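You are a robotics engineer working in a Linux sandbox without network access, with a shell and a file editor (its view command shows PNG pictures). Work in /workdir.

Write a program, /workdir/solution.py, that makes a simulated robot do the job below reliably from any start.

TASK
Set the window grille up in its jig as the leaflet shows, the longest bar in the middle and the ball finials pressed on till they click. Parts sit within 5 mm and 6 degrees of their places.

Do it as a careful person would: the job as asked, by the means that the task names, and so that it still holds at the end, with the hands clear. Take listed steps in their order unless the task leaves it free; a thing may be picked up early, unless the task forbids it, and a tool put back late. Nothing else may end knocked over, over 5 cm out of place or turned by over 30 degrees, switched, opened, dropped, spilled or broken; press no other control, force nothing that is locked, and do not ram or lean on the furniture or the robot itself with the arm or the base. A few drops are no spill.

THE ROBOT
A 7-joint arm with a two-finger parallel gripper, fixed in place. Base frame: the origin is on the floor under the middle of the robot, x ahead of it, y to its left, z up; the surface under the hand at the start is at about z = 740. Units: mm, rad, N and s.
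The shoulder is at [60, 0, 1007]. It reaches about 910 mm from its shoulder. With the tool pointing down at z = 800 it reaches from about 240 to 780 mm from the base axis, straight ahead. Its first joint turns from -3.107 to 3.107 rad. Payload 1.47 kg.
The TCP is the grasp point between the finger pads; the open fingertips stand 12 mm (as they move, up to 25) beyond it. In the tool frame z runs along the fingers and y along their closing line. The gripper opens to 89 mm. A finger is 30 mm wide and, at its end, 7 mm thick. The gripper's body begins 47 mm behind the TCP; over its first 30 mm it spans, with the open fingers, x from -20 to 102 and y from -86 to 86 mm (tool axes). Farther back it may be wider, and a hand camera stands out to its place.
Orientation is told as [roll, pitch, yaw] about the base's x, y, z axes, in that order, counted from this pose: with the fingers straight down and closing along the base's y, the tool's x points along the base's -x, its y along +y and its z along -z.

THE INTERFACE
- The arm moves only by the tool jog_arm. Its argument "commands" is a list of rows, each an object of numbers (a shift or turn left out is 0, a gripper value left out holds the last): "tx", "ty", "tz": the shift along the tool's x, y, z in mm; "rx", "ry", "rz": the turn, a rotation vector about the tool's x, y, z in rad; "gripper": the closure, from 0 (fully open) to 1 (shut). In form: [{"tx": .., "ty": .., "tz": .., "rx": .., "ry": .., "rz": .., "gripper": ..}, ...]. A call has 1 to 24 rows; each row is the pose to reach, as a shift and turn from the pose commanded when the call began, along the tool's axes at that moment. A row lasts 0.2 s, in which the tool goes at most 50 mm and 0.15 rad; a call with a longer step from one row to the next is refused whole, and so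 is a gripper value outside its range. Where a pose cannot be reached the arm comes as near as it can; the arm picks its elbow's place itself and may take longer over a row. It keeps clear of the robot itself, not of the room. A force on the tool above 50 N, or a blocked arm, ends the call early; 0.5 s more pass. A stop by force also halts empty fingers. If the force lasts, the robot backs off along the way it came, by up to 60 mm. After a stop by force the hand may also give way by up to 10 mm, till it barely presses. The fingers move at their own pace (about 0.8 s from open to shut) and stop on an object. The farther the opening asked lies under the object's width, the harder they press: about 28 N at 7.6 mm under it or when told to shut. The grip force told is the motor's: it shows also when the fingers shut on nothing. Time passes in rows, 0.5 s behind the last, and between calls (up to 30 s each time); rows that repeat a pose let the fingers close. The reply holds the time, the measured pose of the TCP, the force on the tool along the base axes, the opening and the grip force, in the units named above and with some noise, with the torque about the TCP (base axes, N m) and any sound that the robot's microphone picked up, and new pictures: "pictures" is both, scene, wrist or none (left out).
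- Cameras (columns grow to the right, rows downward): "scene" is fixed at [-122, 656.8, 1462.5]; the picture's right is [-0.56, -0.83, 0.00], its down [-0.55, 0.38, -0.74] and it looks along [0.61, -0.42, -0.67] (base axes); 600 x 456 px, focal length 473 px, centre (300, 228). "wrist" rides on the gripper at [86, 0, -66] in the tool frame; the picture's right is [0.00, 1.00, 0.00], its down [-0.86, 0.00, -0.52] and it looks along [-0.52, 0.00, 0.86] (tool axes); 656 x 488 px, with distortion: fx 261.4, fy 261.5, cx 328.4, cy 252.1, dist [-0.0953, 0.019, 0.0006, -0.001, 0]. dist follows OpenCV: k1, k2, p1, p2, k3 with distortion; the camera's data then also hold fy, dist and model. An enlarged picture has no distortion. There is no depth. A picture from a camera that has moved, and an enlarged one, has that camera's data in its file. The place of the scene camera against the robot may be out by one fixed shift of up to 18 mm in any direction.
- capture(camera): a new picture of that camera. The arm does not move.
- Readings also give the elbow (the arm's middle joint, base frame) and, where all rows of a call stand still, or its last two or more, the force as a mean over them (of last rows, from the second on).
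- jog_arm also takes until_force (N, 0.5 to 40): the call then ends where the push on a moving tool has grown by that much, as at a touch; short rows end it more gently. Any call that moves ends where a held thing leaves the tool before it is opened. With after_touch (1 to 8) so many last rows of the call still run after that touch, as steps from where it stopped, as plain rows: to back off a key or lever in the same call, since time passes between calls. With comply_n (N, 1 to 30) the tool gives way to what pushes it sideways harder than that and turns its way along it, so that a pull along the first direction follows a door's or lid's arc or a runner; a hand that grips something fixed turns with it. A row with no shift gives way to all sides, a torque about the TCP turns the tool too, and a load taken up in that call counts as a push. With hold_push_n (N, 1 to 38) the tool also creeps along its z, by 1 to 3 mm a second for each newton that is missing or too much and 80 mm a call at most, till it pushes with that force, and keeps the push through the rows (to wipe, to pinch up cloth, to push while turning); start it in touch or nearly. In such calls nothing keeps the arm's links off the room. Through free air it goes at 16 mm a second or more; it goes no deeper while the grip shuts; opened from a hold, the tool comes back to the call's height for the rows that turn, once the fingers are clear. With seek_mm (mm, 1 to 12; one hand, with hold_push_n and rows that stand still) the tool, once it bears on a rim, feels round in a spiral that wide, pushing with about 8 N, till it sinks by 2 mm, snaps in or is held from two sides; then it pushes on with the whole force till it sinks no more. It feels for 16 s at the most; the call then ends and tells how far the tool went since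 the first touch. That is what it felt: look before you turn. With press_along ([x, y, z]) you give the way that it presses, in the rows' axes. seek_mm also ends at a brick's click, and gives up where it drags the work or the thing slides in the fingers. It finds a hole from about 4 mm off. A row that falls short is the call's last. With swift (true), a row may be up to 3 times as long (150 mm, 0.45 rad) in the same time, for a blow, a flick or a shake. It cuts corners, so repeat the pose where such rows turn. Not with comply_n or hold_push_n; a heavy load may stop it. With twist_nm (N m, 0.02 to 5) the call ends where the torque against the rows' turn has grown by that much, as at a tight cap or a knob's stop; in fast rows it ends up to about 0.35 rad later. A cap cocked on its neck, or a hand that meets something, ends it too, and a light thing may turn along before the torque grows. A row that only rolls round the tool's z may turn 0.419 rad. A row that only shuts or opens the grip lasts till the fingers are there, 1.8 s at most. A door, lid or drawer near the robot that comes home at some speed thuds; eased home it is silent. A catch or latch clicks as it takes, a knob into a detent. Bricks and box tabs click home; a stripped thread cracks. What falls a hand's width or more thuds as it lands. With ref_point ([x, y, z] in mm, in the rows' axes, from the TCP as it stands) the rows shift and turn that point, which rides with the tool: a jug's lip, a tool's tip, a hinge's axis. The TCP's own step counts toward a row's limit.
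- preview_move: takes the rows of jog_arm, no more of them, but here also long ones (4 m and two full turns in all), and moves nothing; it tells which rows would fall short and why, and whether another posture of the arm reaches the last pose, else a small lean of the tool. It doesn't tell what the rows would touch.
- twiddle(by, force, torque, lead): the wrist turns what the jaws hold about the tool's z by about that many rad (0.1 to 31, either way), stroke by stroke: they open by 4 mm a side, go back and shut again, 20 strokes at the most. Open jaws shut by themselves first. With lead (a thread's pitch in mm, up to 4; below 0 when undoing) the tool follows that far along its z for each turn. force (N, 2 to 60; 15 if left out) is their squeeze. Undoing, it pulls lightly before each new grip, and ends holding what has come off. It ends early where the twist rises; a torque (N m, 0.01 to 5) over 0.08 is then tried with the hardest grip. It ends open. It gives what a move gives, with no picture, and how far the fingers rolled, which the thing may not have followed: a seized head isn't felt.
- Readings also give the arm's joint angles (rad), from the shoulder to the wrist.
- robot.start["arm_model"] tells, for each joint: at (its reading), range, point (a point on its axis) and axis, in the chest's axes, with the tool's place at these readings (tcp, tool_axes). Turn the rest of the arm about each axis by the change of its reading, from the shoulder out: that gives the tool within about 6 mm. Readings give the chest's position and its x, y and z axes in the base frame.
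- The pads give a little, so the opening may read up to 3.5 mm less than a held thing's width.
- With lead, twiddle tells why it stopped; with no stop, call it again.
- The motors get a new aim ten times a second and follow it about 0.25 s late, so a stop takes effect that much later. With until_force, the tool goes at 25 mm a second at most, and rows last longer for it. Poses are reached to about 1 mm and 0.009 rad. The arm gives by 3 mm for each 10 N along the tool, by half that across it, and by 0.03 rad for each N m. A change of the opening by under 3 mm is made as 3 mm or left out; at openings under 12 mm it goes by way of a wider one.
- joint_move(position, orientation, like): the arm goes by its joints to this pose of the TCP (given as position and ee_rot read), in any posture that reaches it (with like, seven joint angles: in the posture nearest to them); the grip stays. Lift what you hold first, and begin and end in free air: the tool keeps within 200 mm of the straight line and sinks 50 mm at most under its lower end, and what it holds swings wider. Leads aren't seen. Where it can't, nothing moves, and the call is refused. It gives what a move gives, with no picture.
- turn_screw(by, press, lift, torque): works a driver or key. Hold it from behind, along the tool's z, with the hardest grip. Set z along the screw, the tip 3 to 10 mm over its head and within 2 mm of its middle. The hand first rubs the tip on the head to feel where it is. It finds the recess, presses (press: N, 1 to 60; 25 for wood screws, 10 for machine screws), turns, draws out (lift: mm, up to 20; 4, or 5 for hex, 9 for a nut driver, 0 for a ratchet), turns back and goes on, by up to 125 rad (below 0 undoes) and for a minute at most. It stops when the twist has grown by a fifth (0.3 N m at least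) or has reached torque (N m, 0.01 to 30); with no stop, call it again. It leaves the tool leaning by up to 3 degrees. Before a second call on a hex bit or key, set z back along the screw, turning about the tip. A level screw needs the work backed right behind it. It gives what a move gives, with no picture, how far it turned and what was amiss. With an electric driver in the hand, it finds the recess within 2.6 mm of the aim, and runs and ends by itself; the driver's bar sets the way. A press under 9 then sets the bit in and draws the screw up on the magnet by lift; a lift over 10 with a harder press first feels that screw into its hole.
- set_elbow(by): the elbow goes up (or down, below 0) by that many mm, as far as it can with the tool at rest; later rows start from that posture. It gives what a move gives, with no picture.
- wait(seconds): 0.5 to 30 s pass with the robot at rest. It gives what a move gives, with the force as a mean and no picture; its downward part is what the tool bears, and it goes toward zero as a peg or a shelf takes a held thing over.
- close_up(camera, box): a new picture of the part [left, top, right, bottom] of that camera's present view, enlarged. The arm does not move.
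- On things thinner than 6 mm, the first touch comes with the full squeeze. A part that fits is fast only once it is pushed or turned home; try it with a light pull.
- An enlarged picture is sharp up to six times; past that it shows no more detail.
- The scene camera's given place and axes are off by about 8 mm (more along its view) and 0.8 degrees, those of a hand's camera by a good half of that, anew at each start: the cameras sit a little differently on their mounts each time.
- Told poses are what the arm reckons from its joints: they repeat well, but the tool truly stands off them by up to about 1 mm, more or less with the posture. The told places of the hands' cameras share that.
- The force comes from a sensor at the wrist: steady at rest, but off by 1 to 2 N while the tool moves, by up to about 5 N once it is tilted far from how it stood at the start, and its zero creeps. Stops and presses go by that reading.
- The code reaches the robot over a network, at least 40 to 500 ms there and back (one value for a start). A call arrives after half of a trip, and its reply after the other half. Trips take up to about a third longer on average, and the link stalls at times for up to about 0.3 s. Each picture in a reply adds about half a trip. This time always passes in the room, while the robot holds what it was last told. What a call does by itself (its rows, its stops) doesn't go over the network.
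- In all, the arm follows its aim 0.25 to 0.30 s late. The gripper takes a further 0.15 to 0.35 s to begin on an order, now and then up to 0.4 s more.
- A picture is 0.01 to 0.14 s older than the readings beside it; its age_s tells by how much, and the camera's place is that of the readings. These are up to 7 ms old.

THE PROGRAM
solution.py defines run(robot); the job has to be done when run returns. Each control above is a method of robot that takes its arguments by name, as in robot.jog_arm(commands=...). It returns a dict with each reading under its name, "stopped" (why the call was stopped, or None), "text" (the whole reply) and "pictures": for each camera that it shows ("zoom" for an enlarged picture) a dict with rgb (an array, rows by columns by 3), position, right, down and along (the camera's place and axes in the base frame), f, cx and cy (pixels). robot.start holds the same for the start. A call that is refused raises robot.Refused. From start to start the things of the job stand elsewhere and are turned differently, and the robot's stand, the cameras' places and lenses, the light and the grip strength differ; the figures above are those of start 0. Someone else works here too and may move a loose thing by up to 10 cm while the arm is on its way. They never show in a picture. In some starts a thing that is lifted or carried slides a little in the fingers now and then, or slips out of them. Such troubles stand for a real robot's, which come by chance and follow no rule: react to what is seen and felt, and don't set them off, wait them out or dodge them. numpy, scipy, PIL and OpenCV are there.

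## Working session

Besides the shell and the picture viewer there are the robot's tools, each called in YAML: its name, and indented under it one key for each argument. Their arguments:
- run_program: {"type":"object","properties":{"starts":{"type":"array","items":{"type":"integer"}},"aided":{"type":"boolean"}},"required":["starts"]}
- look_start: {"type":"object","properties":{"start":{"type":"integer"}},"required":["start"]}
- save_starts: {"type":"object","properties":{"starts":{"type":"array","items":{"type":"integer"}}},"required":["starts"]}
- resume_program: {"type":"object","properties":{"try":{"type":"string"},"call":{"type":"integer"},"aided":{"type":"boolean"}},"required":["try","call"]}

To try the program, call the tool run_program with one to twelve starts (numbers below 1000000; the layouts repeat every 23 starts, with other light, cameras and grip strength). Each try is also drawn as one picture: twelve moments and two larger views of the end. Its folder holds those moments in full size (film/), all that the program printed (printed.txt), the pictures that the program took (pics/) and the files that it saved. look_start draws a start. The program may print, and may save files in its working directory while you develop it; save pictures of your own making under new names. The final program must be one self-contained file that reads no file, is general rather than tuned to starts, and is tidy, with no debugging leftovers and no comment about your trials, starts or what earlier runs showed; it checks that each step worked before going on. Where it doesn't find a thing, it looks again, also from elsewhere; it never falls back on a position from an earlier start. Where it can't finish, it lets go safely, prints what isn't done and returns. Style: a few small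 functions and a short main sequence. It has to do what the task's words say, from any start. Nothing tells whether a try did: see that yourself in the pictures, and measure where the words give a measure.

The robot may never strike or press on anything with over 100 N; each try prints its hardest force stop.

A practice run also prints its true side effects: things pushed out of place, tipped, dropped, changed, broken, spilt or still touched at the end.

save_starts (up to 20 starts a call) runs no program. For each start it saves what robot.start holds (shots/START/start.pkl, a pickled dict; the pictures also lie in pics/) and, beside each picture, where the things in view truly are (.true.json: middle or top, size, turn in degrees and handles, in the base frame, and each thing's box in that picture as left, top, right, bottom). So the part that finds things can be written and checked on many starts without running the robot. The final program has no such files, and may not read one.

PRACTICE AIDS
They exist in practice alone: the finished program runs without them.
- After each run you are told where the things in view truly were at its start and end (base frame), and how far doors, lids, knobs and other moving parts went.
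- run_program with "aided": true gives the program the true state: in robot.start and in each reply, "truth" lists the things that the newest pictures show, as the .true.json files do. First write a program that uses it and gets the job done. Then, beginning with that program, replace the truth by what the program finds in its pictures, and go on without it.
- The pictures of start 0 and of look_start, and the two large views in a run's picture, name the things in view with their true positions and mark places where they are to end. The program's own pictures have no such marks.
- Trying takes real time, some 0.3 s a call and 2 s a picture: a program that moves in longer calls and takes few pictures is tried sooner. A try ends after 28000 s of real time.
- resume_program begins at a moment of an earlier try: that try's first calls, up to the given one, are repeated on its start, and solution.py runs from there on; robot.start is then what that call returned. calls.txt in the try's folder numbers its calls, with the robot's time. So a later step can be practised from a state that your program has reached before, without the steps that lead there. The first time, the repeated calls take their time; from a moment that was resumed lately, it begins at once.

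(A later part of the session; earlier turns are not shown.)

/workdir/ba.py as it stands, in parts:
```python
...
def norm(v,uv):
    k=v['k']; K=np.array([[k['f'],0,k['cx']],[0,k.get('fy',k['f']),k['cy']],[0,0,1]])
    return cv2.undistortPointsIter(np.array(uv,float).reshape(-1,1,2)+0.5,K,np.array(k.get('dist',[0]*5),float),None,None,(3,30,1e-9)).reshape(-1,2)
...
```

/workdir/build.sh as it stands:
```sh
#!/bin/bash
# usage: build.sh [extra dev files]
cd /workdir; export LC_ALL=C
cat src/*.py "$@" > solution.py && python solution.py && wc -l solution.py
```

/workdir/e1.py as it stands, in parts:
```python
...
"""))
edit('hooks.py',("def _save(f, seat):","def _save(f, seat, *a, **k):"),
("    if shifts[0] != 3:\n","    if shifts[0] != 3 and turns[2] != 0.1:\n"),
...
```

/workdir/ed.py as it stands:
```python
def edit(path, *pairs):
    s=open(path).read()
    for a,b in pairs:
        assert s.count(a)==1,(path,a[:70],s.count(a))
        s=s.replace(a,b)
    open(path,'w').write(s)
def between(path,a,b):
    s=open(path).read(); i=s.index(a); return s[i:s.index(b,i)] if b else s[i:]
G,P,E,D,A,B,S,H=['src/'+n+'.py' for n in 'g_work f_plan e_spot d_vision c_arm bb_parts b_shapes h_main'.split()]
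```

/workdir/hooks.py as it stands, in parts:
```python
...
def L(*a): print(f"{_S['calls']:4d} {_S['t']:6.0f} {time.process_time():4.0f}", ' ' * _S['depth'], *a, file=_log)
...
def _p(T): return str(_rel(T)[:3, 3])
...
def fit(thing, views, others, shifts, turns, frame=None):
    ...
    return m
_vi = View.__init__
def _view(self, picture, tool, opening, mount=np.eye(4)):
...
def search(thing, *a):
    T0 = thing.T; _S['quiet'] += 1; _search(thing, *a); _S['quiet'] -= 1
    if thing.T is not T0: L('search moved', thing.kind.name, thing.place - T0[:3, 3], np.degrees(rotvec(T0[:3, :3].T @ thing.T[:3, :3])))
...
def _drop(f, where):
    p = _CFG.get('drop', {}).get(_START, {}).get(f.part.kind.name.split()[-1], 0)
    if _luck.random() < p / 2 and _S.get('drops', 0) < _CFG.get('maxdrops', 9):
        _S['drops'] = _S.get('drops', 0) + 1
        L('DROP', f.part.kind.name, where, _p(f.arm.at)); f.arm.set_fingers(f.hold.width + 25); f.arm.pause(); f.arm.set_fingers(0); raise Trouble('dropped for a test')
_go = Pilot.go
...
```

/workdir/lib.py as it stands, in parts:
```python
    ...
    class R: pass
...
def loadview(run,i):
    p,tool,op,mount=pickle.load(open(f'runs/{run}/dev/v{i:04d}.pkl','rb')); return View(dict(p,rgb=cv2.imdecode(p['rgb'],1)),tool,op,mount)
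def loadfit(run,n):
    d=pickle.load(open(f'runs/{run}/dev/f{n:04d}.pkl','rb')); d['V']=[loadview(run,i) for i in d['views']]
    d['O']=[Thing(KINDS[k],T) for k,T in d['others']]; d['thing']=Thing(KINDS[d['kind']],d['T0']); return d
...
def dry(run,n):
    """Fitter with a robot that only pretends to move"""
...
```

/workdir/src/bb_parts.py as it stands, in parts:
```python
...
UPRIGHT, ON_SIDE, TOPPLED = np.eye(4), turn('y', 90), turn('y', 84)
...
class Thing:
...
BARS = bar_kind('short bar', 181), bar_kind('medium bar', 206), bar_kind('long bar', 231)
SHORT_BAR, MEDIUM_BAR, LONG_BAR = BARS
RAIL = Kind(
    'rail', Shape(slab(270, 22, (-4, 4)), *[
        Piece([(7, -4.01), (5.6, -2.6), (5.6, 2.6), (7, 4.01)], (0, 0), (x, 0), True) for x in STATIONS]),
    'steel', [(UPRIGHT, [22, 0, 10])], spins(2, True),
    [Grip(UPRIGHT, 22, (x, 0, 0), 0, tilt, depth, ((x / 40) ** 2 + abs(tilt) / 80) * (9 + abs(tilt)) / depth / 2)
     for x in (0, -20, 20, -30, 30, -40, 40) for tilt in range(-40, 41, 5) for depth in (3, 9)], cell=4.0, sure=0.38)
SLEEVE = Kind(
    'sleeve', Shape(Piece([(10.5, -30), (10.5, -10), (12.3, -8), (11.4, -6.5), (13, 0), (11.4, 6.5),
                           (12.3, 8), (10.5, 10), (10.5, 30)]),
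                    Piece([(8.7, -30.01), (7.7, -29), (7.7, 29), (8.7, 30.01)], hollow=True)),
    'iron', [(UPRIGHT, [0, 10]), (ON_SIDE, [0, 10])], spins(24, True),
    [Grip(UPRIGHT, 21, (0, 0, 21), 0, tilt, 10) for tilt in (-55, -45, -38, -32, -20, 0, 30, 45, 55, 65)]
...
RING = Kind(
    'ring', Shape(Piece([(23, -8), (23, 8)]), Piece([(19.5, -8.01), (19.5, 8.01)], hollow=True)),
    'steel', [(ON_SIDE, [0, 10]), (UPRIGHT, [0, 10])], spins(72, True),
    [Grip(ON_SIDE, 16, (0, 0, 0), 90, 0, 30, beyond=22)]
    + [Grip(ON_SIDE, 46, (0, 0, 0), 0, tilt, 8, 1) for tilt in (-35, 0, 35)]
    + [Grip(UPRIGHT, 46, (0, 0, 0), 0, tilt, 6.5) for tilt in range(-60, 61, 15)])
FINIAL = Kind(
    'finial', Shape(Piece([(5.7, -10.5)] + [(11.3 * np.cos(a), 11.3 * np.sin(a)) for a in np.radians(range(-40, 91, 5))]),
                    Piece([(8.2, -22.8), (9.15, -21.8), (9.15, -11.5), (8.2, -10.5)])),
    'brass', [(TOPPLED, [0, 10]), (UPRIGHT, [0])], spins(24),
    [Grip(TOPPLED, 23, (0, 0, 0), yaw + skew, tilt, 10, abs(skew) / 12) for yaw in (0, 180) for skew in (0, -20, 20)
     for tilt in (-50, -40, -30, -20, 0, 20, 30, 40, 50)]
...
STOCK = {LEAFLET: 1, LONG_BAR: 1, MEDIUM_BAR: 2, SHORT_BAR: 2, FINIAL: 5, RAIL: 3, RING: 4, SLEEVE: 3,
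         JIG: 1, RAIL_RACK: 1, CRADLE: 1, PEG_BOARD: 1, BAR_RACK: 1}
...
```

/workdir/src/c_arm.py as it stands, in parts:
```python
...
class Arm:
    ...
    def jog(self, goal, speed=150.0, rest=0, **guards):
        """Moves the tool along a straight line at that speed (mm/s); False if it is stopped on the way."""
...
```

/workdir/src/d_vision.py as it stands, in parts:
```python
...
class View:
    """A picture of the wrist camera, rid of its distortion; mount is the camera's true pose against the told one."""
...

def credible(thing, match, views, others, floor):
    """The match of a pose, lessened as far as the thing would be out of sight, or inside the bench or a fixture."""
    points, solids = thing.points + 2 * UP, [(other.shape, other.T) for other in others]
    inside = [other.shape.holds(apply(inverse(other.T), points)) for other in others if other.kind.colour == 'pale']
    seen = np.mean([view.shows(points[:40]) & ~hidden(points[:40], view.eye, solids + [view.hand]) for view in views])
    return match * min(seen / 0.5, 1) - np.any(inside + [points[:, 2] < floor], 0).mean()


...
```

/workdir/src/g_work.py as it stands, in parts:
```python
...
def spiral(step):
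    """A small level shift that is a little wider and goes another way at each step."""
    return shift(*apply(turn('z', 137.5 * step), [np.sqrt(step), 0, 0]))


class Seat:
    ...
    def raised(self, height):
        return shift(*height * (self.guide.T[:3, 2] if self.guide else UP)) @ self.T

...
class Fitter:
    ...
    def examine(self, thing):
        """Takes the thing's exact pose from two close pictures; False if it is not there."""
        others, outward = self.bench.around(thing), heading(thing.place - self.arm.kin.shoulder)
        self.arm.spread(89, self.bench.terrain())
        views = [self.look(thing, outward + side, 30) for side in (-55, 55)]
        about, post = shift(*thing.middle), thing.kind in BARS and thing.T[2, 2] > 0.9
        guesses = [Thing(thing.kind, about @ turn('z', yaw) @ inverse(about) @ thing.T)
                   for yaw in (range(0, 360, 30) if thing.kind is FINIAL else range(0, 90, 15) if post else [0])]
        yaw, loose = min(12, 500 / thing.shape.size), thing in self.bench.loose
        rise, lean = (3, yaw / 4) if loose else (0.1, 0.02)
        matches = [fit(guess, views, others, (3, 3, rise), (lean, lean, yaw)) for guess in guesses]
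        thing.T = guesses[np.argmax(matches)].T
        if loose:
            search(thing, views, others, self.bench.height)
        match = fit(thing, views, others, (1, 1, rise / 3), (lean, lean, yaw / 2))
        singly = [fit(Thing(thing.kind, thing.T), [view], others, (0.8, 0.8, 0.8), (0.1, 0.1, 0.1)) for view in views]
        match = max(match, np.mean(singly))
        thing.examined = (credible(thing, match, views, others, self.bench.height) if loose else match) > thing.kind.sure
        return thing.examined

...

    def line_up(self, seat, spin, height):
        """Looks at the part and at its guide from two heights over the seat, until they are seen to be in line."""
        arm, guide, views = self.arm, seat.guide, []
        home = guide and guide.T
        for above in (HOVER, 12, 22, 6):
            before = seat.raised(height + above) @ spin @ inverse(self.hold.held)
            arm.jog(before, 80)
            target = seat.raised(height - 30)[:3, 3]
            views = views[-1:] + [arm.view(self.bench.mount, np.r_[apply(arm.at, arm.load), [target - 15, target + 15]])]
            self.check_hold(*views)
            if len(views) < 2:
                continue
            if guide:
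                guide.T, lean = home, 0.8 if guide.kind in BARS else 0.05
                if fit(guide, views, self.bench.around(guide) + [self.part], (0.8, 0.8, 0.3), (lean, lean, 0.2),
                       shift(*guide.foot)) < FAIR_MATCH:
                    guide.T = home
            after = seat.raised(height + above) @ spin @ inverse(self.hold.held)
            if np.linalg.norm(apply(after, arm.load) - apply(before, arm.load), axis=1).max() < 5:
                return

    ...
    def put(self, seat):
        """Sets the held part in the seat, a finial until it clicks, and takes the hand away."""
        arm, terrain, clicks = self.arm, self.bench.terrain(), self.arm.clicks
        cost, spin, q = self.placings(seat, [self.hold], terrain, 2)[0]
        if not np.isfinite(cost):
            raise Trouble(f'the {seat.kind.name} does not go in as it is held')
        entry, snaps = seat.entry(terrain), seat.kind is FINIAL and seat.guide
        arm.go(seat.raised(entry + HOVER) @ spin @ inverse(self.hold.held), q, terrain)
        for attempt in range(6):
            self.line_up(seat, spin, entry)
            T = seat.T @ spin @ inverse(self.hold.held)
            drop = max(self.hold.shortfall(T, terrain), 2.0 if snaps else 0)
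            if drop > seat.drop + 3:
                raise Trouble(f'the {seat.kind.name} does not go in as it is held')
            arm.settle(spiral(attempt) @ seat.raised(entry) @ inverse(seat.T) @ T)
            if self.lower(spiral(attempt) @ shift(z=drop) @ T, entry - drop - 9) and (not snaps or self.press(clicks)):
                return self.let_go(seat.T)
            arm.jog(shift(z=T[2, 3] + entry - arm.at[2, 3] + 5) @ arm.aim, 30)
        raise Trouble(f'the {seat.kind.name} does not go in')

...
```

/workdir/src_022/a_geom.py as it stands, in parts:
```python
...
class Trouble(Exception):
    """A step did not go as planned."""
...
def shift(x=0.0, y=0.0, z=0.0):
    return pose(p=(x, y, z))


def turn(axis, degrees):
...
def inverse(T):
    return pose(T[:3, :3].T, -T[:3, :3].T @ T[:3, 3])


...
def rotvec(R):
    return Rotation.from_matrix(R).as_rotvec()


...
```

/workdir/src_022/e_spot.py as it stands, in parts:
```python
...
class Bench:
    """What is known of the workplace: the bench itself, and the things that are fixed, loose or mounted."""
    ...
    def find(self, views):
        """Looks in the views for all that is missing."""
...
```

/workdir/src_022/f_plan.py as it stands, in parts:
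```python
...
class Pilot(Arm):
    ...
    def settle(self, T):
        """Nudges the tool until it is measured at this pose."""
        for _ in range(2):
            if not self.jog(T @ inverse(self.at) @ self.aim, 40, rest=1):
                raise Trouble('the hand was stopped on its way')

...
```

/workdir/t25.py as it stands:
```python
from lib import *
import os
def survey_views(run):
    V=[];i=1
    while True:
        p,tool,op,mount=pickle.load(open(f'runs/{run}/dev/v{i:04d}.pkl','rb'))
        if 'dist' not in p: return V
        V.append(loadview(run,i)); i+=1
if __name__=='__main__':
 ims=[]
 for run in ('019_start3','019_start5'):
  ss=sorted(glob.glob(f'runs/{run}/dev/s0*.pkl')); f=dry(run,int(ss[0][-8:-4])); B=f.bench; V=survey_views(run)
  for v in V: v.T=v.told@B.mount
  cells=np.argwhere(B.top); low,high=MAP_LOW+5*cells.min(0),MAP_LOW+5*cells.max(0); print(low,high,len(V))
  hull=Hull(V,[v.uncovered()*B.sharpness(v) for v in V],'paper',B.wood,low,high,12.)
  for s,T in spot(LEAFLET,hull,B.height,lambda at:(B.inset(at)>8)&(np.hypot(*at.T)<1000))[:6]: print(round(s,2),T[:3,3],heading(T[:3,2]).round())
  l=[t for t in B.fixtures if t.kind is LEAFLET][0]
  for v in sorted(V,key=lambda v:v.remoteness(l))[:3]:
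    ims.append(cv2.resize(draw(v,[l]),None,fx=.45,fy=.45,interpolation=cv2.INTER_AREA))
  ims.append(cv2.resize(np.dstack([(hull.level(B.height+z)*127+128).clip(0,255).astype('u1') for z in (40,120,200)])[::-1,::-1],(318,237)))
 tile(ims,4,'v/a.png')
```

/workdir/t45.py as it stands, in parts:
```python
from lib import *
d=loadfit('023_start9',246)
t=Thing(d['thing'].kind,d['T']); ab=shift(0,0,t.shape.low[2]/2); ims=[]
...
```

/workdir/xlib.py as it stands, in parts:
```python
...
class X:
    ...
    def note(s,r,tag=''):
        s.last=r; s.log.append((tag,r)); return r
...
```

View /workdir/v/a.png

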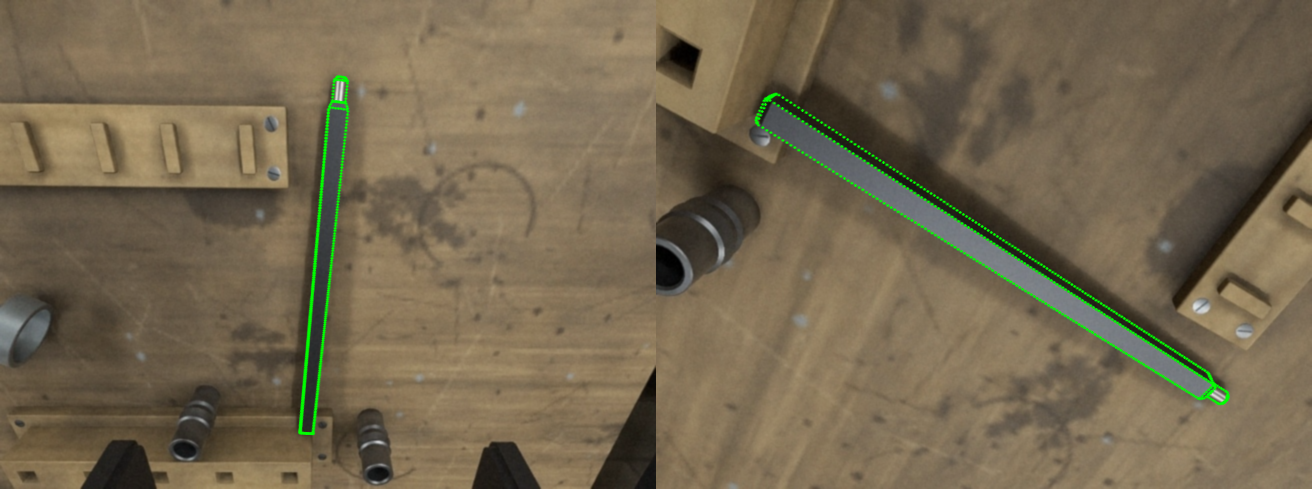

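```bash
cd /workdir && export OMP_NUM_THREADS=1 && cat > e4.py <<'E'
from ed import *
edit(D,('''def credible(thing''','''def lookalikes(thing):
    """The thing's pose and those that are easily taken for it, each with a handicap."""
    T, about, upright = thing.T, shift(*thing.middle), thing.T[2, 2] > 0.8
    yaws = [turn('z', yaw) for yaw in range(0, 360, 30)]
    if thing.kind is FINIAL and upright:
        return [(0.12, T)] + [(0, shift(*thing.place) @ yaw @ TOPPLED) for yaw in yaws]
    if thing.kind is FINIAL:
        return [(0, about @ yaw @ inverse(about) @ T) for yaw in yaws]
    if thing.kind in BARS and upright:
        return [(0, T @ turn('z', yaw)) for yaw in range(0, 90, 15)]
    if thing.kind in BARS:
        return [(0, T), (0, T @ shift(z=thing.shape.low[2]) @ turn('x', 180))]
    return [(0, T)]


def fit_likeliest(thing, *arguments):
    """Like fit, but from each of the poses that look like the thing's own."""
    guesses = [(handicap, Thing(thing.kind, T)) for handicap, T in lookalikes(thing)]
    matches = [fit(guess, *arguments) - handicap for handicap, guess in guesses]
    handicap, best = guesses[np.argmax(matches)]
    thing.T = best.T
    return max(matches) + handicap


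def credible(thing'''))
edit(G,(between(G,"        about, post = shift(*thing.middle)","        singly = "),
'''        yaw, loose = min(12, 500 / thing.shape.size), thing in self.bench.loose
        rise, lean = (3, yaw / 4) if loose else (0.1, 0.02)
        fit_likeliest(thing, views, others, (3, 3, rise), (lean, lean, yaw))
        if loose:
            search(thing, views, others, self.bench.height)
        match = fit_likeliest(thing, views, others, (1, 1, rise / 3), (lean, lean, yaw / 2))
'''),
('''    def line_up(self, seat, spin, height):
''','''    def poised(self, seat, spin, height):
        """The tool's pose, close to the present one, that holds the part so high over its seat."""
        T = seat.raised(height) @ spin @ inverse(self.hold.held)
        if np.linalg.norm(rotvec(self.arm.aim[:3, :3].T @ T[:3, :3])) > 0.4:
            raise Trouble(f'the {seat.kind.name} has turned in the fingers')
        return T

    def line_up(self, seat, spin, height):
'''),
("            before = seat.raised(height + above) @ spin @ inverse(self.hold.held)\n","            before = self.poised(seat, spin, height + above)\n"),
("            after = seat.raised(height + above) @ spin @ inverse(self.hold.held)\n","            after = self.poised(seat, spin, height + above)\n"),
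("            T = seat.T @ spin @ inverse(self.hold.held)\n            drop","            T = self.poised(seat, spin, 0)\n            drop"),
("arm.settle(spiral(attempt) @ seat.raised(entry) @ inverse(seat.T) @ T)","arm.settle(spiral(attempt) @ self.poised(seat, spin, entry))"))
edit('hooks.py',("_vi = View.__init__",'''_fl = fit_likeliest
def fit_likeliest(thing, *a):
    if a[2][0] == 3: _S['quiet'] += 1; m = _fl(thing, *a); _S['quiet'] -= 1; return m
    T0 = thing.T; _S['quiet'] += 1; _S['ms'] = []; m = _fl(thing, *a); _S['quiet'] -= 1
    if np.linalg.norm(rotvec(T0[:3, :3].T @ thing.T[:3, :3])) > 0.25 or (thing.kind in BARS and thing.T[2, 2] < 0.8): L('lookalike', thing.kind.name, np.round(_S['ms'], 2).tolist())
    fit(Thing(thing.kind, thing.T), *a); return m
_vi = View.__init__'''))
E
python e4.py; cat > t46.py <<'E'
from lib import *
from t25 import survey_views
d=loadfit('023_start3',366); t=Thing(FINIAL,d['T']); yaw=12
print(fit_likeliest(t,d['V'],d['O'],(3,3,3),(3,3,12)),t.T[:3,2]); search(t,d['V'],d['O'],740); print(fit_likeliest(t,d['V'],d['O'],(1,1,1),(3,3,6)),t.T[:3,2],t.place)
def trial(b,V,truth,kinds):
    out=''
    for c in ('black','iron'):
        for k in BARS: k.colour=c
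        b.loose=[t for t in b.loose if t.kind not in kinds]; b.mistakes=[]; R=[]
        ob=Bench.best
        def best(s,*a): r=ob(s,*a); R.extend(s.rated[:len(r)+1]); return r
        Bench.best=best; b.find(V); Bench.best=ob
        out+='\n    '+' '.join(f"{t.kind.name[0]}{t.note[0]:.2f}/{t.note[1]:.2f}{'*' if min(np.linalg.norm(t.middle-p) for p in truth)<9 else ''}" for _,t in R)
    return out
for run in sys.argv[1:]:
    if run=='x':
        run='023_start9'; f=dry(run,541); b=f.bench; d=loadfit(run,246); last=min(d['views']); ids=[]
        for i in range(last-1,last-19,-1):
            if loadview(run,i).f>300: break
            ids.append(i)
        print(trial(b,[loadview(run,i) for i in ids],[Thing(LONG_BAR,d['T']).middle],[LONG_BAR])); continue
    ss=sorted(glob.glob(f'runs/{run}/dev/s0*.pkl')); f=dry(run,int(ss[0][-8:-4])); b=f.bench; V=survey_views(run)
    for v in V: v.T=v.told@b.mount
    tr=[t.middle for t in b.loose if t.kind in BARS]; b.loose=[]
    global_stock=dict(STOCK)
    for k in (FINIAL,RAIL,RING,SLEEVE): STOCK[k]=0
    print(run,trial(b,V,tr,BARS),flush=True); STOCK.update(global_stock)
E
(python t46.py x 022_start0 022_start1 022_start7 021_start4 > v/o1.txt 2>&1 &) ; python t46.py 023_start9 023_start10 023_start11 023_start2 021_start5; sleep 3; tail -n +3 v/o1.txt
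```

```text
0.5026547360498989 [ 0.69 -0.72  0.1 ]
0.5003551549111109 [ 0.69 -0.72  0.1 ] [ 726.51 -125.02  761.35]
023_start9 
    l0.86/0.54* l0.65/0.34 m0.86/0.50* m0.77/0.48* m0.56/0.37 s0.73/0.48* s0.77/0.33*
    l0.92/0.55* l0.72/0.42 m0.87/0.50* m0.77/0.48* m0.69/0.37 s0.84/0.47* s0.76/0.48* s0.46/0.22
023_start10 
    l0.86/0.63* l0.68/0.37 m0.86/0.50* m0.83/0.47* m0.43/0.33 s0.75/0.49* s0.66/0.39* s0.45/0.30
    l0.90/0.60* l0.71/0.37 m0.87/0.49* m0.84/0.47* m0.63/0.41 s0.76/0.48* s0.78/0.39* s0.50/0.21
023_start11 
    l0.84/0.39* l0.66/0.42 m0.85/0.51* m0.74/0.54* m0.60/0.38 s0.78/0.41* s0.78/0.40* s0.39/0.31
    l0.90/0.39* l0.68/0.39 m0.88/0.50* m0.81/0.41* m0.66/0.36 s0.85/0.43* s0.85/0.40* s0.53/0.31
023_start2 
    l0.81/0.51* m0.79/0.34* m0.62/0.37* m0.26/0.31 s0.77/0.47* s0.77/0.30*
    l0.84/0.51* l0.65/0.39 m0.82/0.51* m0.76/0.55* m0.67/0.37 s0.82/0.47* s0.84/0.30* s0.43/0.24
021_start5 
    l0.85/0.54* l0.59/0.33 m0.83/0.51* m0.79/0.41* m0.45/0.10 s0.77/0.42* s0.80/0.38* s0.40/0.12
    l0.89/0.35* l0.70/0.33 m0.86/0.39* m0.81/0.32* m0.70/0.28 s0.85/0.42* s0.86/0.38* s0.48/0.17

    l0.64/0.38* l0.27/0.00
    l0.65/0.33* l0.26/0.38
022_start0 
    l0.82/0.56* l0.61/0.40 m0.80/0.57* m0.86/0.41* m0.51/0.27 s0.74/0.35* s0.58/0.35*
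    l0.85/0.43* l0.68/0.39 m0.90/0.41* m0.86/0.42* m0.66/0.30 s0.80/0.35* s0.64/0.36* s0.47/0.21
022_start1 
    l0.87/0.66* l0.62/0.45 m0.83/0.45* m0.80/0.39* m0.61/0.38 s0.76/0.54* s0.74/0.34*
    l0.87/0.67* l0.69/0.37 m0.87/0.43* m0.81/0.37* m0.73/0.38 s0.83/0.40* s0.81/0.34* s0.51/0.23
022_start7 
    l0.82/0.48* l0.62/0.31 m0.87/0.39* m0.82/0.36* m0.56/0.43 s0.73/0.32* s0.70/0.32*
    l0.89/0.42* l0.72/0.28 m0.89/0.36* m0.87/0.36* m0.64/0.32 s0.80/0.41* s0.75/0.32* s0.45/0.19
021_start4 
    l0.76/0.53* l0.45/0.33 m0.73/0.50* m0.77/0.30* m0.48/0.33 s0.56/0.38* s0.48/0.34 s0.47/0.34*
    l0.82/0.53* l0.62/0.44 m0.72/0.50* m0.77/0.42* m0.56/0.28 s0.62/0.33* s0.49/0.34* s0.51/0.28
```

```bash
cd /workdir && python - <<'E'
from ed import *
edit('hooks.py',("        L('DROP', f.part.kind.name, where, _p(f.arm.at)); ","        if f.part.kind in BARS: f.arm.aim = f.arm.at; f.arm.jog(f.arm.aim @ turn('y', _luck.choice([-12, 12])))\n        L('DROP', f.part.kind.name, where, _p(f.arm.at)); "))
E
echo "dict(survey=20, recover=16, maxdrops=4, seed=7, drop={10: dict(bar=0.6), 11: dict(ring=0.3, finial=0.4, sleeve=0.5), 4: dict(bar=0.5, finial=0.3)})" > dev.cfg && rm -rf runs/*/pics runs/019* runs/020* && ./build.sh hooks.py
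```

```text
1732 solution.py
```

run_program:
  starts: [9,10,11,4,1]
  aided: true

```text
start 9: the program ran to its end; ended at 2274 s after 1346 calls; force stops 0; side effects: none; picture: runs/024_start9/film.png
truly, at the start (base frame, mm): punched rail middle [500.0, -330.0, 766.0], turned -90.0 degrees; punched rail middle [565.0, -329.0, 766.0], turned -91.0 degrees; punched rail middle [610.0, -330.0, 766.0], turned -90.0 degrees; short square bar middle [605.0, 229.0, 844.0], turned -90.0 degrees; medium square bar middle [605.0, 373.0, 857.0], turned -90.0 degrees; long square bar middle [605.0, 421.0, 869.0], turned -90.0 degrees; medium square bar middle [605.0, 325.0, 857.0], turned -90.0 degrees; short square bar middle [605.0, 277.0, 844.0], turned -90.0 degrees; knuckled sleeve middle [590.0, 484.0, 770.0], turned -173.0 degrees; knuckled sleeve middle [312.0, 261.0, 770.0], turned 63.0 degrees; knuckled sleeve middle [568.0, 353.0, 770.0], turned 41.0 degrees; scroll ring middle [497.0, 247.0, 763.0], turned -29.0 degrees; scroll ring middle [441.0, 69.0, 763.0], turned 123.0 degrees; scroll ring middle [322.0, 45.0, 763.0], turned 101.0 degrees; scroll ring middle [697.0, 139.0, 763.0], turned -22.0 degrees; ball finial middle [396.0, -120.0, 750.0], turned -87.0 degrees
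truly, at the end (base frame, mm): punched rail middle [510.0, 0.0, 788.0], turned -90.0 degrees; punched rail middle [510.0, -1.0, 856.0], turned 90.0 degrees; punched rail middle [510.0, -2.0, 910.0], turned -90.0 degrees; short square bar middle [510.0, -117.0, 845.0], turned 180.0 degrees; medium square bar middle [510.0, 57.0, 857.0], turned 180.0 degrees; long square bar middle [510.0, -1.0, 870.0], turned 0.0 degrees; medium square bar middle [510.0, -59.0, 857.0], turned 180.0 degrees; short square bar middle [510.0, 115.0, 845.0], turned 180.0 degrees; knuckled sleeve middle [510.0, 0.0, 822.0], turned 62.0 degrees; knuckled sleeve middle [510.0, -117.0, 822.0], turned -42.0 degrees; knuckled sleeve middle [510.0, 116.0, 822.0], turned -78.0 degrees; scroll ring middle [510.0, -30.0, 883.0], turned -90.0 degrees; scroll ring middle [509.0, 27.0, 883.0], turned 89.0 degrees; scroll ring middle [511.0, 85.0, 883.0], turned -90.0 degrees; scroll ring middle [510.0, -89.0, 883.0], turned -91.0 degrees; ball finial middle [510.0, -60.0, 966.0], turned -88.0 degrees
Trying again: the hand was stopped on its way.
Trying again: the hand was stopped on its way.

start 10: the program ran to its end; ended at 3310 s after 1818 calls; force stops 0; side effects: none; picture: runs/024_start10/film.png
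truly, at the start (base frame, mm): punched rail middle [500.0, -480.0, 766.0], turned -90.0 degrees; punched rail middle [560.0, -481.0, 766.0], turned -92.0 degrees; punched rail middle [610.0, -480.0, 766.0], turned -90.0 degrees; short square bar middle [605.0, 79.0, 844.0], turned -90.0 degrees; medium square bar middle [605.0, 223.0, 857.0], turned -90.0 degrees; long square bar middle [605.0, 271.0, 869.0], turned -90.0 degrees; medium square bar middle [605.0, 175.0, 857.0], turned -90.0 degrees; short square bar middle [605.0, 127.0, 844.0], turned -90.0 degrees; knuckled sleeve middle [747.0, -76.0, 770.0], turned 68.0 degrees; knuckled sleeve middle [609.0, -8.0, 770.0], turned 64.0 degrees; knuckled sleeve middle [332.0, 229.0, 770.0], turned 144.0 degrees; scroll ring middle [475.0, 337.0, 763.0], turned -162.0 degrees; scroll ring middle [402.0, 194.0, 775.0], turned 19.0 degrees; scroll ring middle [356.0, -187.0, 763.0], turned 24.0 degrees; scroll ring middle [293.0, 166.0, 763.0], turned 78.0 degrees; ball finial middle [420.0, -294.0, 750.0], turned -79.0 degrees
truly, at the end (base frame, mm): punched rail middle [510.0, -150.0, 788.0], turned -90.0 degrees; punched rail middle [560.0, -481.0, 766.0], turned -92.0 degrees; punched rail middle [610.0, -480.0, 766.0], turned -90.0 degrees; short square bar middle [510.0, -266.0, 844.0], turned 180.0 degrees; medium square bar middle [606.0, 232.0, 886.0], turned -93.0 degrees; long square bar middle [605.0, 274.0, 870.0], turned -90.0 degrees; medium square bar middle [510.0, -208.0, 857.0], turned 180.0 degrees; short square bar middle [510.0, -34.0, 845.0], turned -90.0 degrees; knuckled sleeve middle [747.0, -76.0, 770.0], turned 68.0 degrees; knuckled sleeve middle [571.0, -60.0, 752.0], turned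 -158.0 degrees; knuckled sleeve middle [332.0, 229.0, 770.0], turned 144.0 degrees; scroll ring middle [402.0, 194.0, 775.0], turned 19.0 degrees; scroll ring middle [356.0, -187.0, 763.0], turned 24.0 degrees; scroll ring middle [293.0, 166.0, 763.0], turned 78.0 degrees; ball finial middle [420.0, -294.0, 750.0], turned -79.0 degrees; ball finial middle [429.0, -396.0, 750.0], turned 127.0 degrees
Trying again: dropped for a test.
Trying again: dropped for a test.
Trying again: dropped for a test.
Trying again: no medium bar is to be found.
Trying again: no medium bar is to be found.
Trying again: a part cannot be taken hold of.
Trying again: a part cannot be taken hold of.
Trying again: a part cannot be taken hold of.
Trying again: no medium bar is to be found.

start 11: the program ran to its end; ended at 1995 s after 1173 calls; force stops 0; side effects: none; picture: runs/024_start11/film.png
truly, at the start (base frame, mm): punched rail middle [728.0, 50.0, 766.0], turned -45.0 degrees; punched rail middle [756.0, 81.0, 766.0], turned -45.0 degrees; punched rail middle [798.0, 120.0, 766.0], turned -41.0 degrees; short square bar middle [407.0, 519.0, 844.0], turned -45.0 degrees; medium square bar middle [305.0, 621.0, 857.0], turned -45.0 degrees; long square bar middle [271.0, 655.0, 869.0], turned -45.0 degrees; medium square bar middle [339.0, 587.0, 857.0], turned -45.0 degrees; short square bar middle [373.0, 553.0, 844.0], turned -45.0 degrees; knuckled sleeve middle [101.0, 390.0, 770.0], turned 174.0 degrees; knuckled sleeve middle [613.0, 415.0, 770.0], turned -130.0 degrees; knuckled sleeve middle [542.0, 425.0, 770.0], turned 73.0 degrees; scroll ring middle [385.0, 646.0, 763.0], turned -76.0 degrees; scroll ring middle [250.0, 248.0, 763.0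], turned -136.0 degrees; scroll ring middle [432.0, 182.0, 763.0], turned 136.0 degrees; scroll ring middle [216.0, 321.0, 763.0], turned -160.0 degrees; ball finial middle [555.0, 368.0, 750.0], turned -167.0 degrees
truly, at the end (base frame, mm): punched rail middle [728.0, 50.0, 766.0], turned -45.0 degrees; punched rail middle [502.0, 290.0, 788.0], turned -45.0 degrees; punched rail middle [798.0, 120.0, 766.0], turned -41.0 degrees; short square bar middle [584.0, 208.0, 844.0], turned -135.0 degrees; medium square bar middle [461.0, 331.0, 857.0], turned -135.0 degrees; long square bar middle [503.0, 290.0, 870.0], turned -45.0 degrees; medium square bar middle [543.0, 249.0, 857.0], turned -135.0 degrees; short square bar middle [420.0, 372.0, 844.0], turned -135.0 degrees; knuckled sleeve middle [225.0, 347.0, 758.0], turned 108.0 degrees; knuckled sleeve middle [585.0, 208.0, 822.0], turned 11.0 degrees; knuckled sleeve middle [503.0, 291.0, 822.0], turned -172.0 degrees; scroll ring middle [250.0, 248.0, 763.0], turned -136.0 degrees; scroll ring middle [432.0, 182.0, 763.0], turned 136.0 degrees; scroll ring middle [216.0, 321.0, 763.0], turned -160.0 degrees; ball finial middle [236.0, 620.0, 750.0], turned -119.0 degrees; ball finial middle [552.0, 0.0, 750.0], turned -63.0 degrees
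Trying again: dropped for a test.
Trying again: dropped for a test.
Trying again: a part cannot be taken hold of.
Trying again: a part cannot be taken hold of.
Trying again: a part cannot be taken hold of.
Trying again: a part cannot be taken hold of.
Trying again: a part cannot be taken hold of.
Trying again: a part cannot be taken hold of.
Trying again: a part cannot be taken hold of.
Trying again: a part cannot be taken hold of.
Trying again: a part cannot be taken hold of.
Trying again: a part cannot be taken hold of.
Trying again: a part cannot be taken hold of.
Trying again: a part cannot be taken hold of.
Stopped, as a sleeve could not be set in its place. Not mounted: 5 x finial, 2 x rail, 4 x ring, 1 x sleeve.

start 4: the program ran to its end; ended at 6386 s after 4304 calls; force stops 0; side effects: wg rail2 is still touched; picture: runs/024_start4/film.png
truly, at the start (base frame, mm): punched rail middle [500.0, -430.0, 766.0], turned -90.0 degrees; punched rail middle [560.0, -434.0, 766.0], turned -89.0 degrees; punched rail middle [610.0, -430.0, 766.0], turned -90.0 degrees; short square bar middle [605.0, 129.0, 844.0], turned -90.0 degrees; medium square bar middle [605.0, 273.0, 857.0], turned -90.0 degrees; long square bar middle [605.0, 321.0, 869.0], turned -90.0 degrees; medium square bar middle [605.0, 225.0, 857.0], turned -90.0 degrees; short square bar middle [605.0, 177.0, 844.0], turned -90.0 degrees; knuckled sleeve middle [601.0, -14.0, 770.0], turned -37.0 degrees; knuckled sleeve middle [740.0, 55.0, 770.0], turned 67.0 degrees; knuckled sleeve middle [402.0, -92.0, 770.0], turned -21.0 degrees; scroll ring middle [540.0, 102.0, 763.0], turned 94.0 degrees; scroll ring middle [553.0, 233.0, 763.0], turned 78.0 degrees;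 scroll ring middle [430.0, 51.0, 763.0], turned -71.0 degrees; scroll ring middle [326.0, 313.0, 763.0], turned -140.0 degrees; ball finial middle [637.0, -251.0, 750.0], turned -145.0 degrees
truly, at the end (base frame, mm): punched rail middle [510.0, -100.0, 788.0], turned -90.0 degrees; punched rail middle [512.0, -102.0, 912.0], turned -90.0 degrees; punched rail middle [511.0, -97.0, 998.0], turned -90.0 degrees; short square bar middle [510.0, -215.0, 845.0], turned -90.0 degrees; medium square bar middle [511.0, -158.0, 857.0], turned 180.0 degrees; long square bar middle [511.0, -101.0, 870.0], turned -90.0 degrees; medium square bar middle [511.0, -44.0, 857.0], turned 90.0 degrees; short square bar middle [510.0, 16.0, 844.0], turned 90.0 degrees; knuckled sleeve middle [511.0, -100.0, 822.0], turned -123.0 degrees; knuckled sleeve middle [510.0, 16.0, 822.0], turned -21.0 degrees; knuckled sleeve middle [510.0, -215.0, 822.0], turned 8.0 degrees; scroll ring middle [539.0, 102.0, 763.0], turned 99.0 degrees; scroll ring middle [553.0, 233.0, 763.0], turned 78.0 degrees; scroll ring middle [430.0, 51.0, 763.0], turned -71.0 degrees; scroll ring middle [326.0, 313.0, 763.0], turned -140.0 degrees; ball finial middle [637.0, -251.0, 750.0], turned -145.0 degrees
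Trying again: dropped for a test.
Trying again: dropped for a test.
Trying again: dropped for a test.
Trying again: the short bar does not go in.
Trying again: the short bar does not go in.
Trying again: the short bar does not go in.
Trying again: the short bar has turned in the fingers.
Trying again: the rail does not go in as it is held.
Trying again: there is nowhere to look from.
Trying again: there is nowhere to look from.
Trying again: the rail does not go in as it is held.
Trying again: the rail does not go in.
Trying again: the rail does not go in as it is held.
Trying again: the rail does not go in.
Trying again: the rail does not go in.
Trying again: the rail does not go in as it is held.
Trying again: the rail does not go in.

start 1: the program ran to its end; ended at 2599 s after 1424 calls; force stops 0; side effects: none; picture: runs/024_start1/film.png
truly, at the start (base frame, mm): punched rail middle [622.0, 156.0, 766.0], turned -45.0 degrees; punched rail middle [661.0, 195.0, 766.0], turned -45.0 degrees; punched rail middle [700.0, 233.0, 766.0], turned -45.0 degrees; short square bar middle [301.0, 625.0, 844.0], turned -45.0 degrees; medium square bar middle [199.0, 727.0, 857.0], turned -45.0 degrees; long square bar middle [165.0, 761.0, 869.0], turned -45.0 degrees; medium square bar middle [233.0, 693.0, 857.0], turned -45.0 degrees; short square bar middle [267.0, 659.0, 844.0], turned -45.0 degrees; knuckled sleeve middle [41.0, 470.0, 770.0], turned -49.0 degrees; knuckled sleeve middle [175.0, 555.0, 770.0], turned -141.0 degrees; knuckled sleeve middle [262.0, 550.0, 770.0], turned 62.0 degrees; scroll ring middle [230.0, 470.0, 763.0], turned 103.0 degrees; scroll ring middle [368.0, 498.0, 763.0], turned -58.0 degrees; scroll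 ring middle [241.0, 792.0, 748.0], turned -30.0 degrees; scroll ring middle [450.0, 487.0, 763.0], turned -156.0 degrees; ball finial middle [449.0, 395.0, 763.0], turned -66.0 degrees
truly, at the end (base frame, mm): punched rail middle [396.0, 396.0, 788.0], turned -45.0 degrees; punched rail middle [396.0, 397.0, 910.0], turned 135.0 degrees; punched rail middle [396.0, 396.0, 856.0], turned -45.0 degrees; short square bar middle [478.0, 314.0, 844.0], turned -135.0 degrees; medium square bar middle [355.0, 437.0, 857.0], turned -45.0 degrees; long square bar middle [396.0, 396.0, 869.0], turned 45.0 degrees; medium square bar middle [437.0, 355.0, 857.0], turned 135.0 degrees; short square bar middle [314.0, 478.0, 844.0], turned -135.0 degrees; knuckled sleeve middle [478.0, 314.0, 822.0], turned -156.0 degrees; knuckled sleeve middle [314.0, 479.0, 822.0], turned -59.0 degrees; knuckled sleeve middle [396.0, 396.0, 822.0], turned 131.0 degrees; scroll ring middle [375.0, 417.0, 883.0], turned 134.0 degrees; scroll ring middle [458.0, 335.0, 883.0], turned 135.0 degrees; scroll ring middle [335.0, 458.0, 883.0], turned -45.0 degrees; scroll ring middle [417.0, 377.0, 883.0], turned 135.0 degrees; ball finial middle [314.0, 478.0, 941.0], turned 135.0 degrees
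Trying again: a move was cut short.
Trying again: the hand was stopped on its way.
```

```bash
cd /workdir && python an.py 024 | cut -c1-1900
```

```text
## 024_start1
348 find_urgent -> [('finial', '[-32.9 -39.1 21.6]'), ('ring', '[92.6 -52.2 21.6]')] | 379 find_urgent -> [('finial', '[-32.5 -39.5 21.2]'), ('ring', '[93.1 -52.9 21.2]')] | 393 finial ~ joint_move the held thing left the z 835.1 F [0.0, 0.4, -0.2] op 0.0 | 393 TROUBLE in put a move was cut short | 397 survey | 456 find_urgent -> [('ring', '[93.1 -52.9 21.2]')] | 734 REFUSED joint_move it found no way there; nothing moved | 743 REFUSED joint_move it found no way there; nothing moved | 1012 ring ~ jog_arm row 12: the held thing l heard: thud z 844.3 F [-0.4, 0.3, 0.2] op 21. | 1012 TROUBLE in put the hand was stopped on its way | 1016 survey | 1237 seek  | 1238 finial ~ jog_arm row 4: it sank and bears z 957.6 F [0.5, 0.3, 0.7] op 22.0 | 1422 end 566 MB t=2598 cpu=432
## 024_start10
454 DROP short bar way [195.5 -61.5 249.2] | 455 short bar ~ jog_arm None heard: thud, thud z 988.6 F [-0.2, -0.7, 0.4] op 35.1 | 457 TROUBLE in put dropped for a test | 461 survey | 548 DROP short bar way [139.4 -60.8 137.6] | 549 short bar ~ jog_arm None heard: thud z 877.1 F [-0.4, -0.9, -0.3] op 35.1 | 551 TROUBLE in put dropped for a test | 555 survey | 724 DROP medium bar lift [369.7 -97. 259.4] | 727 TROUBLE in put dropped for a test | 731 survey | 793 reject fit#116 medium bar m=0.41 d=[-0. | 793 survey | 854 reject fit#119 medium bar m=0.30 d=[-0. | 854 survey | 915 reject fit#122 medium bar m=0.32 d=[0.  | 915 survey | 976 reject fit#125 medium bar m=0.41 d=[-0. | 979 survey | 1049 reject fit#128 medium bar m=0.27 d=[0.  | 1049 survey | 1110 reject fit#131 medium bar m=0.32 d=[0.  | 1110 survey | 1171 reject fit#134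 medium bar m=0.33 d=[-0. | 1171 survey | 1240 reject fit#137 medium bar m=0.33 d=[-0. | 1243 survey | 1304 reject fit#140 medium bar m=0.33 d=[-0. | 1304 survey | 1383 survey | 1444 reject fit#146 medium bar m=0.31 d=[0.  | 1444 survey | 1506 reject fit#149 medium bar m=0.29 d=[0.  | 1506 survey | 1568 reject fit#152 medium bar m=0.35 d=[0.  | 1568 survey | 1630 reject fit#155 medium bar m=0.31 d=[0.1 | 1630 survey | 1691 reject fit#158 medium bar m=0.31 d=[0.  | 1694 survey | 1757 reject fit#161 medium bar m=0.32 d=[-0. | 1757 survey | 1818 reject fit#164 medium bar m=0.32 d=[0.  | 1818 STOP survey | 1818 end 574 MB t=3309 cpu=469
## 024_start11
364 find_urgent -> [('finial', '[12.1 -91.5 10.4]')] | 395 find_urgent -> [('finial', '[12.3 -91.9 9.9]')] | 411 DROP finial way [354.3 -12.2 200.7] | 412 finial ~ jog_arm None heard: thud z 940.9 F [0.8, -0.1, -0.7] op 59.1 | 414 TROUBLE in put dropped for a test | 418 survey | 663 DROP sleeve way [134.2 3.6 307.3] | 664 sleeve ~ jog_arm None heard: thud z 1047.2 F [0.4, -0.2, -0.9] op 45.5 | 666 TROUBLE in put dropped for a test | 670 survey | 814 survey | 873 reject fit#142 sleeve m=0.20 d=[-0. -0. REAL | 873 survey | 933 reject fit#145 sleeve m=0.19 d=[0. -0.1 REAL | 933 survey | 997 survey | 1061 survey | 1125 survey | 1173 TROUBLE in install a sleeve could not be set in its place | 1173 end 563 MB t=1995 cpu=366
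## 024_start4
420 DROP short bar way [-53.5 -39.6 252.9] | 421 short bar ~ jog_arm None heard: thud z 992.8 F [0.1, -0.2, 0.2] op 35.3 | 423 TROUBLE in put dropped for a test | 427 survey | 503 DROP short bar way [140.8 -99.3 238.4] | 504 short bar ~ jog_arm None heard: thud z 978.6 F [-0.1, -0.4, 0.0] op 35.3 | 506 TROUBLE in put dropped for a test | 510 survey | 572 reject fit#90 short bar m=0.35 d=[0. 0. | 572 survey | 651 DROP short bar way [-99.6 -47.1 235.7] | 652 short bar ~ jog_arm None heard: thud z 976.1 F [-0.1, -0.6, 0.5] op 35.3 | 654 TROUBLE in put dropped for a test | 658 survey | 779 short bar lower -> False  | 808 short bar lower -> False  | 837 short bar lower -> False  | 848 short bar lower -> False  | 852 short bar hold#118 m=76/81/76/79/53/52/45 d=[1.1 -0.2 -0.5] r=[-0.1 -2.1 0.] op=9.9  | 877 short bar lower -> False  | 888 short bar lower -> False  | 889 TROUBLE in put the short bar does not go in | 894 DROP short bar way [216.7 -107.1 270.8] | 895 short bar ~ jog_arm None heard: thud z 1011.5 F [0.3, -0.5, 0.5] op 35.3 | 897 TROUBLE in put dropped for a test | 900 survey | 1034 short bar hold#135 m=60/67/80/58/64/61/49 d=[-19.8 -0.8 3.1] r=[-0. -0.6 -0.2] op=9.9 | 1114 short bar lower -> False  | 1143 short bar lower -> False  | 1172 short bar lower -> False  | 1201 short bar lower -> False  | 1230 short bar lower -> False  | 1241 short bar lower -> False  | 1242 TROUBLE in put the short bar does not go in | 1327 short bar lower -> False  | 1356 short bar lower -> False  | 1385 short bar lower -> False  | 1396 short bar lower -> False  | 1425 short bar lower -> False  | 1436 short bar lower -> False  | 1437 TROUBLE in put the short bar does not go in | 1495 short bar hold#193 m=28/28/66/33/30/39/38 d=[-9.3 -0.4 32.8] r=[-0. 32.6 0.] op=9.9  | 1495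 TROUBLE in put the short bar has turned in the fingers | 1513 survey | 1575 reject fit#196 short bar m=0.29 d=[0
## 024_start9
627 sleeve hold#126 m=68/77/80/81/82/78/50 d=[-2.8 0.2 2.2] r=[0.1 -0.1 0.1] op=21.3 e | 628 REFUSED joint_move it found no way there; nothing moved | 780 ring ~ jog_arm row 3: the held thing le z 864.4 F [-0.5, -0.6, -0.2] op 0.0 | 780 TROUBLE in take the hand was stopped on its way | 784 survey | 940 ring ~ jog_arm row 6: the held thing le heard: thud z 956.6 F [-0.7, -0.9, 0.3] op 0. | 940 TROUBLE in put the hand was stopped on its way | 944 survey | 1149 finial hold#204 m=67/69/70/70/70/68/65 d=[-0.5 -1.1 1.2] r=[-0.1 -1.3 6.] op=21.9  | 1232 finial hold#218 m=48/53/53/35/45/32/18 d=[-0.8 -0.1 2.2] r=[5.2 -2.9 -9.3] op=21.6 | 1345 end 553 MB t=2273 cpu=343
```

```bash
cd /workdir; ls; wc -l src/*.py; cat dev.cfg; cat build.sh; ls runs | tail -20; df -h . | tail -1
```

```text
__pycache__
an.py
ba.py
build.sh
cal.pkl
dev
dev.cfg
dev_survey.py
e1.py
e2.py
e3.py
e4.py
e5.py
e6.py
ed.py
grid.py
hooks.py
kin.py
lg.py
lib.py
m2.py
meas.py
mont.py
mounts.pkl
pics
resume.txt
runs
sheet.py
shots
showtruth.py
solution.py
src
src_022
start0
t1.py
t10.py
t11.py
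t12.py
t13.py
t14.py
t15.py
t16.py
t17.py
t18.py
t19.py
t2.py
t20.py
t21.py
t22.py
t23.py
t24.py
t25.py
t26.py
t27.py
t28.py
t29.py
t3.py
t30.py
t31.py
t32.py
t33.py
t34.py
t35.py
t36.py
t37.py
t38.py
t39.py
t4.py
t40.py
t41.py
t42.py
t43.py
t44.py
t45.py
t46.py
t5.py
t6.py
t7.py
t8.py
t9.py
v
x2.npy
x_seek.py
xlib.py
   83 src/a_geom.py
  128 src/b_shapes.py
  131 src/bb_parts.py
  136 src/c_arm.py
  273 src/d_vision.py
  197 src/e_spot.py
  169 src/f_plan.py
  418 src/g_work.py
   36 src/h_main.py
 1571 total
dict(survey=20, recover=16, maxdrops=4, seed=7, drop={10: dict(bar=0.6), 11: dict(ring=0.3, finial=0.4, sleeve=0.5), 4: dict(bar=0.5, finial=0.3)})
#!/bin/bash
# usage: build.sh [extra dev files]
cd /workdir; export LC_ALL=C
cat src/*.py "$@" > solution.py && python solution.py && wc -l solution.py
021_start2
021_start3
021_start4
021_start5
021_start7
022_start0
022_start1
022_start7
022_start8
022_start9
023_start10
023_start11
023_start2
023_start3
023_start9
024_start1
024_start10
024_start11
024_start4
024_start9
/dev/vda        252G  3.7G   78G   5% /
```

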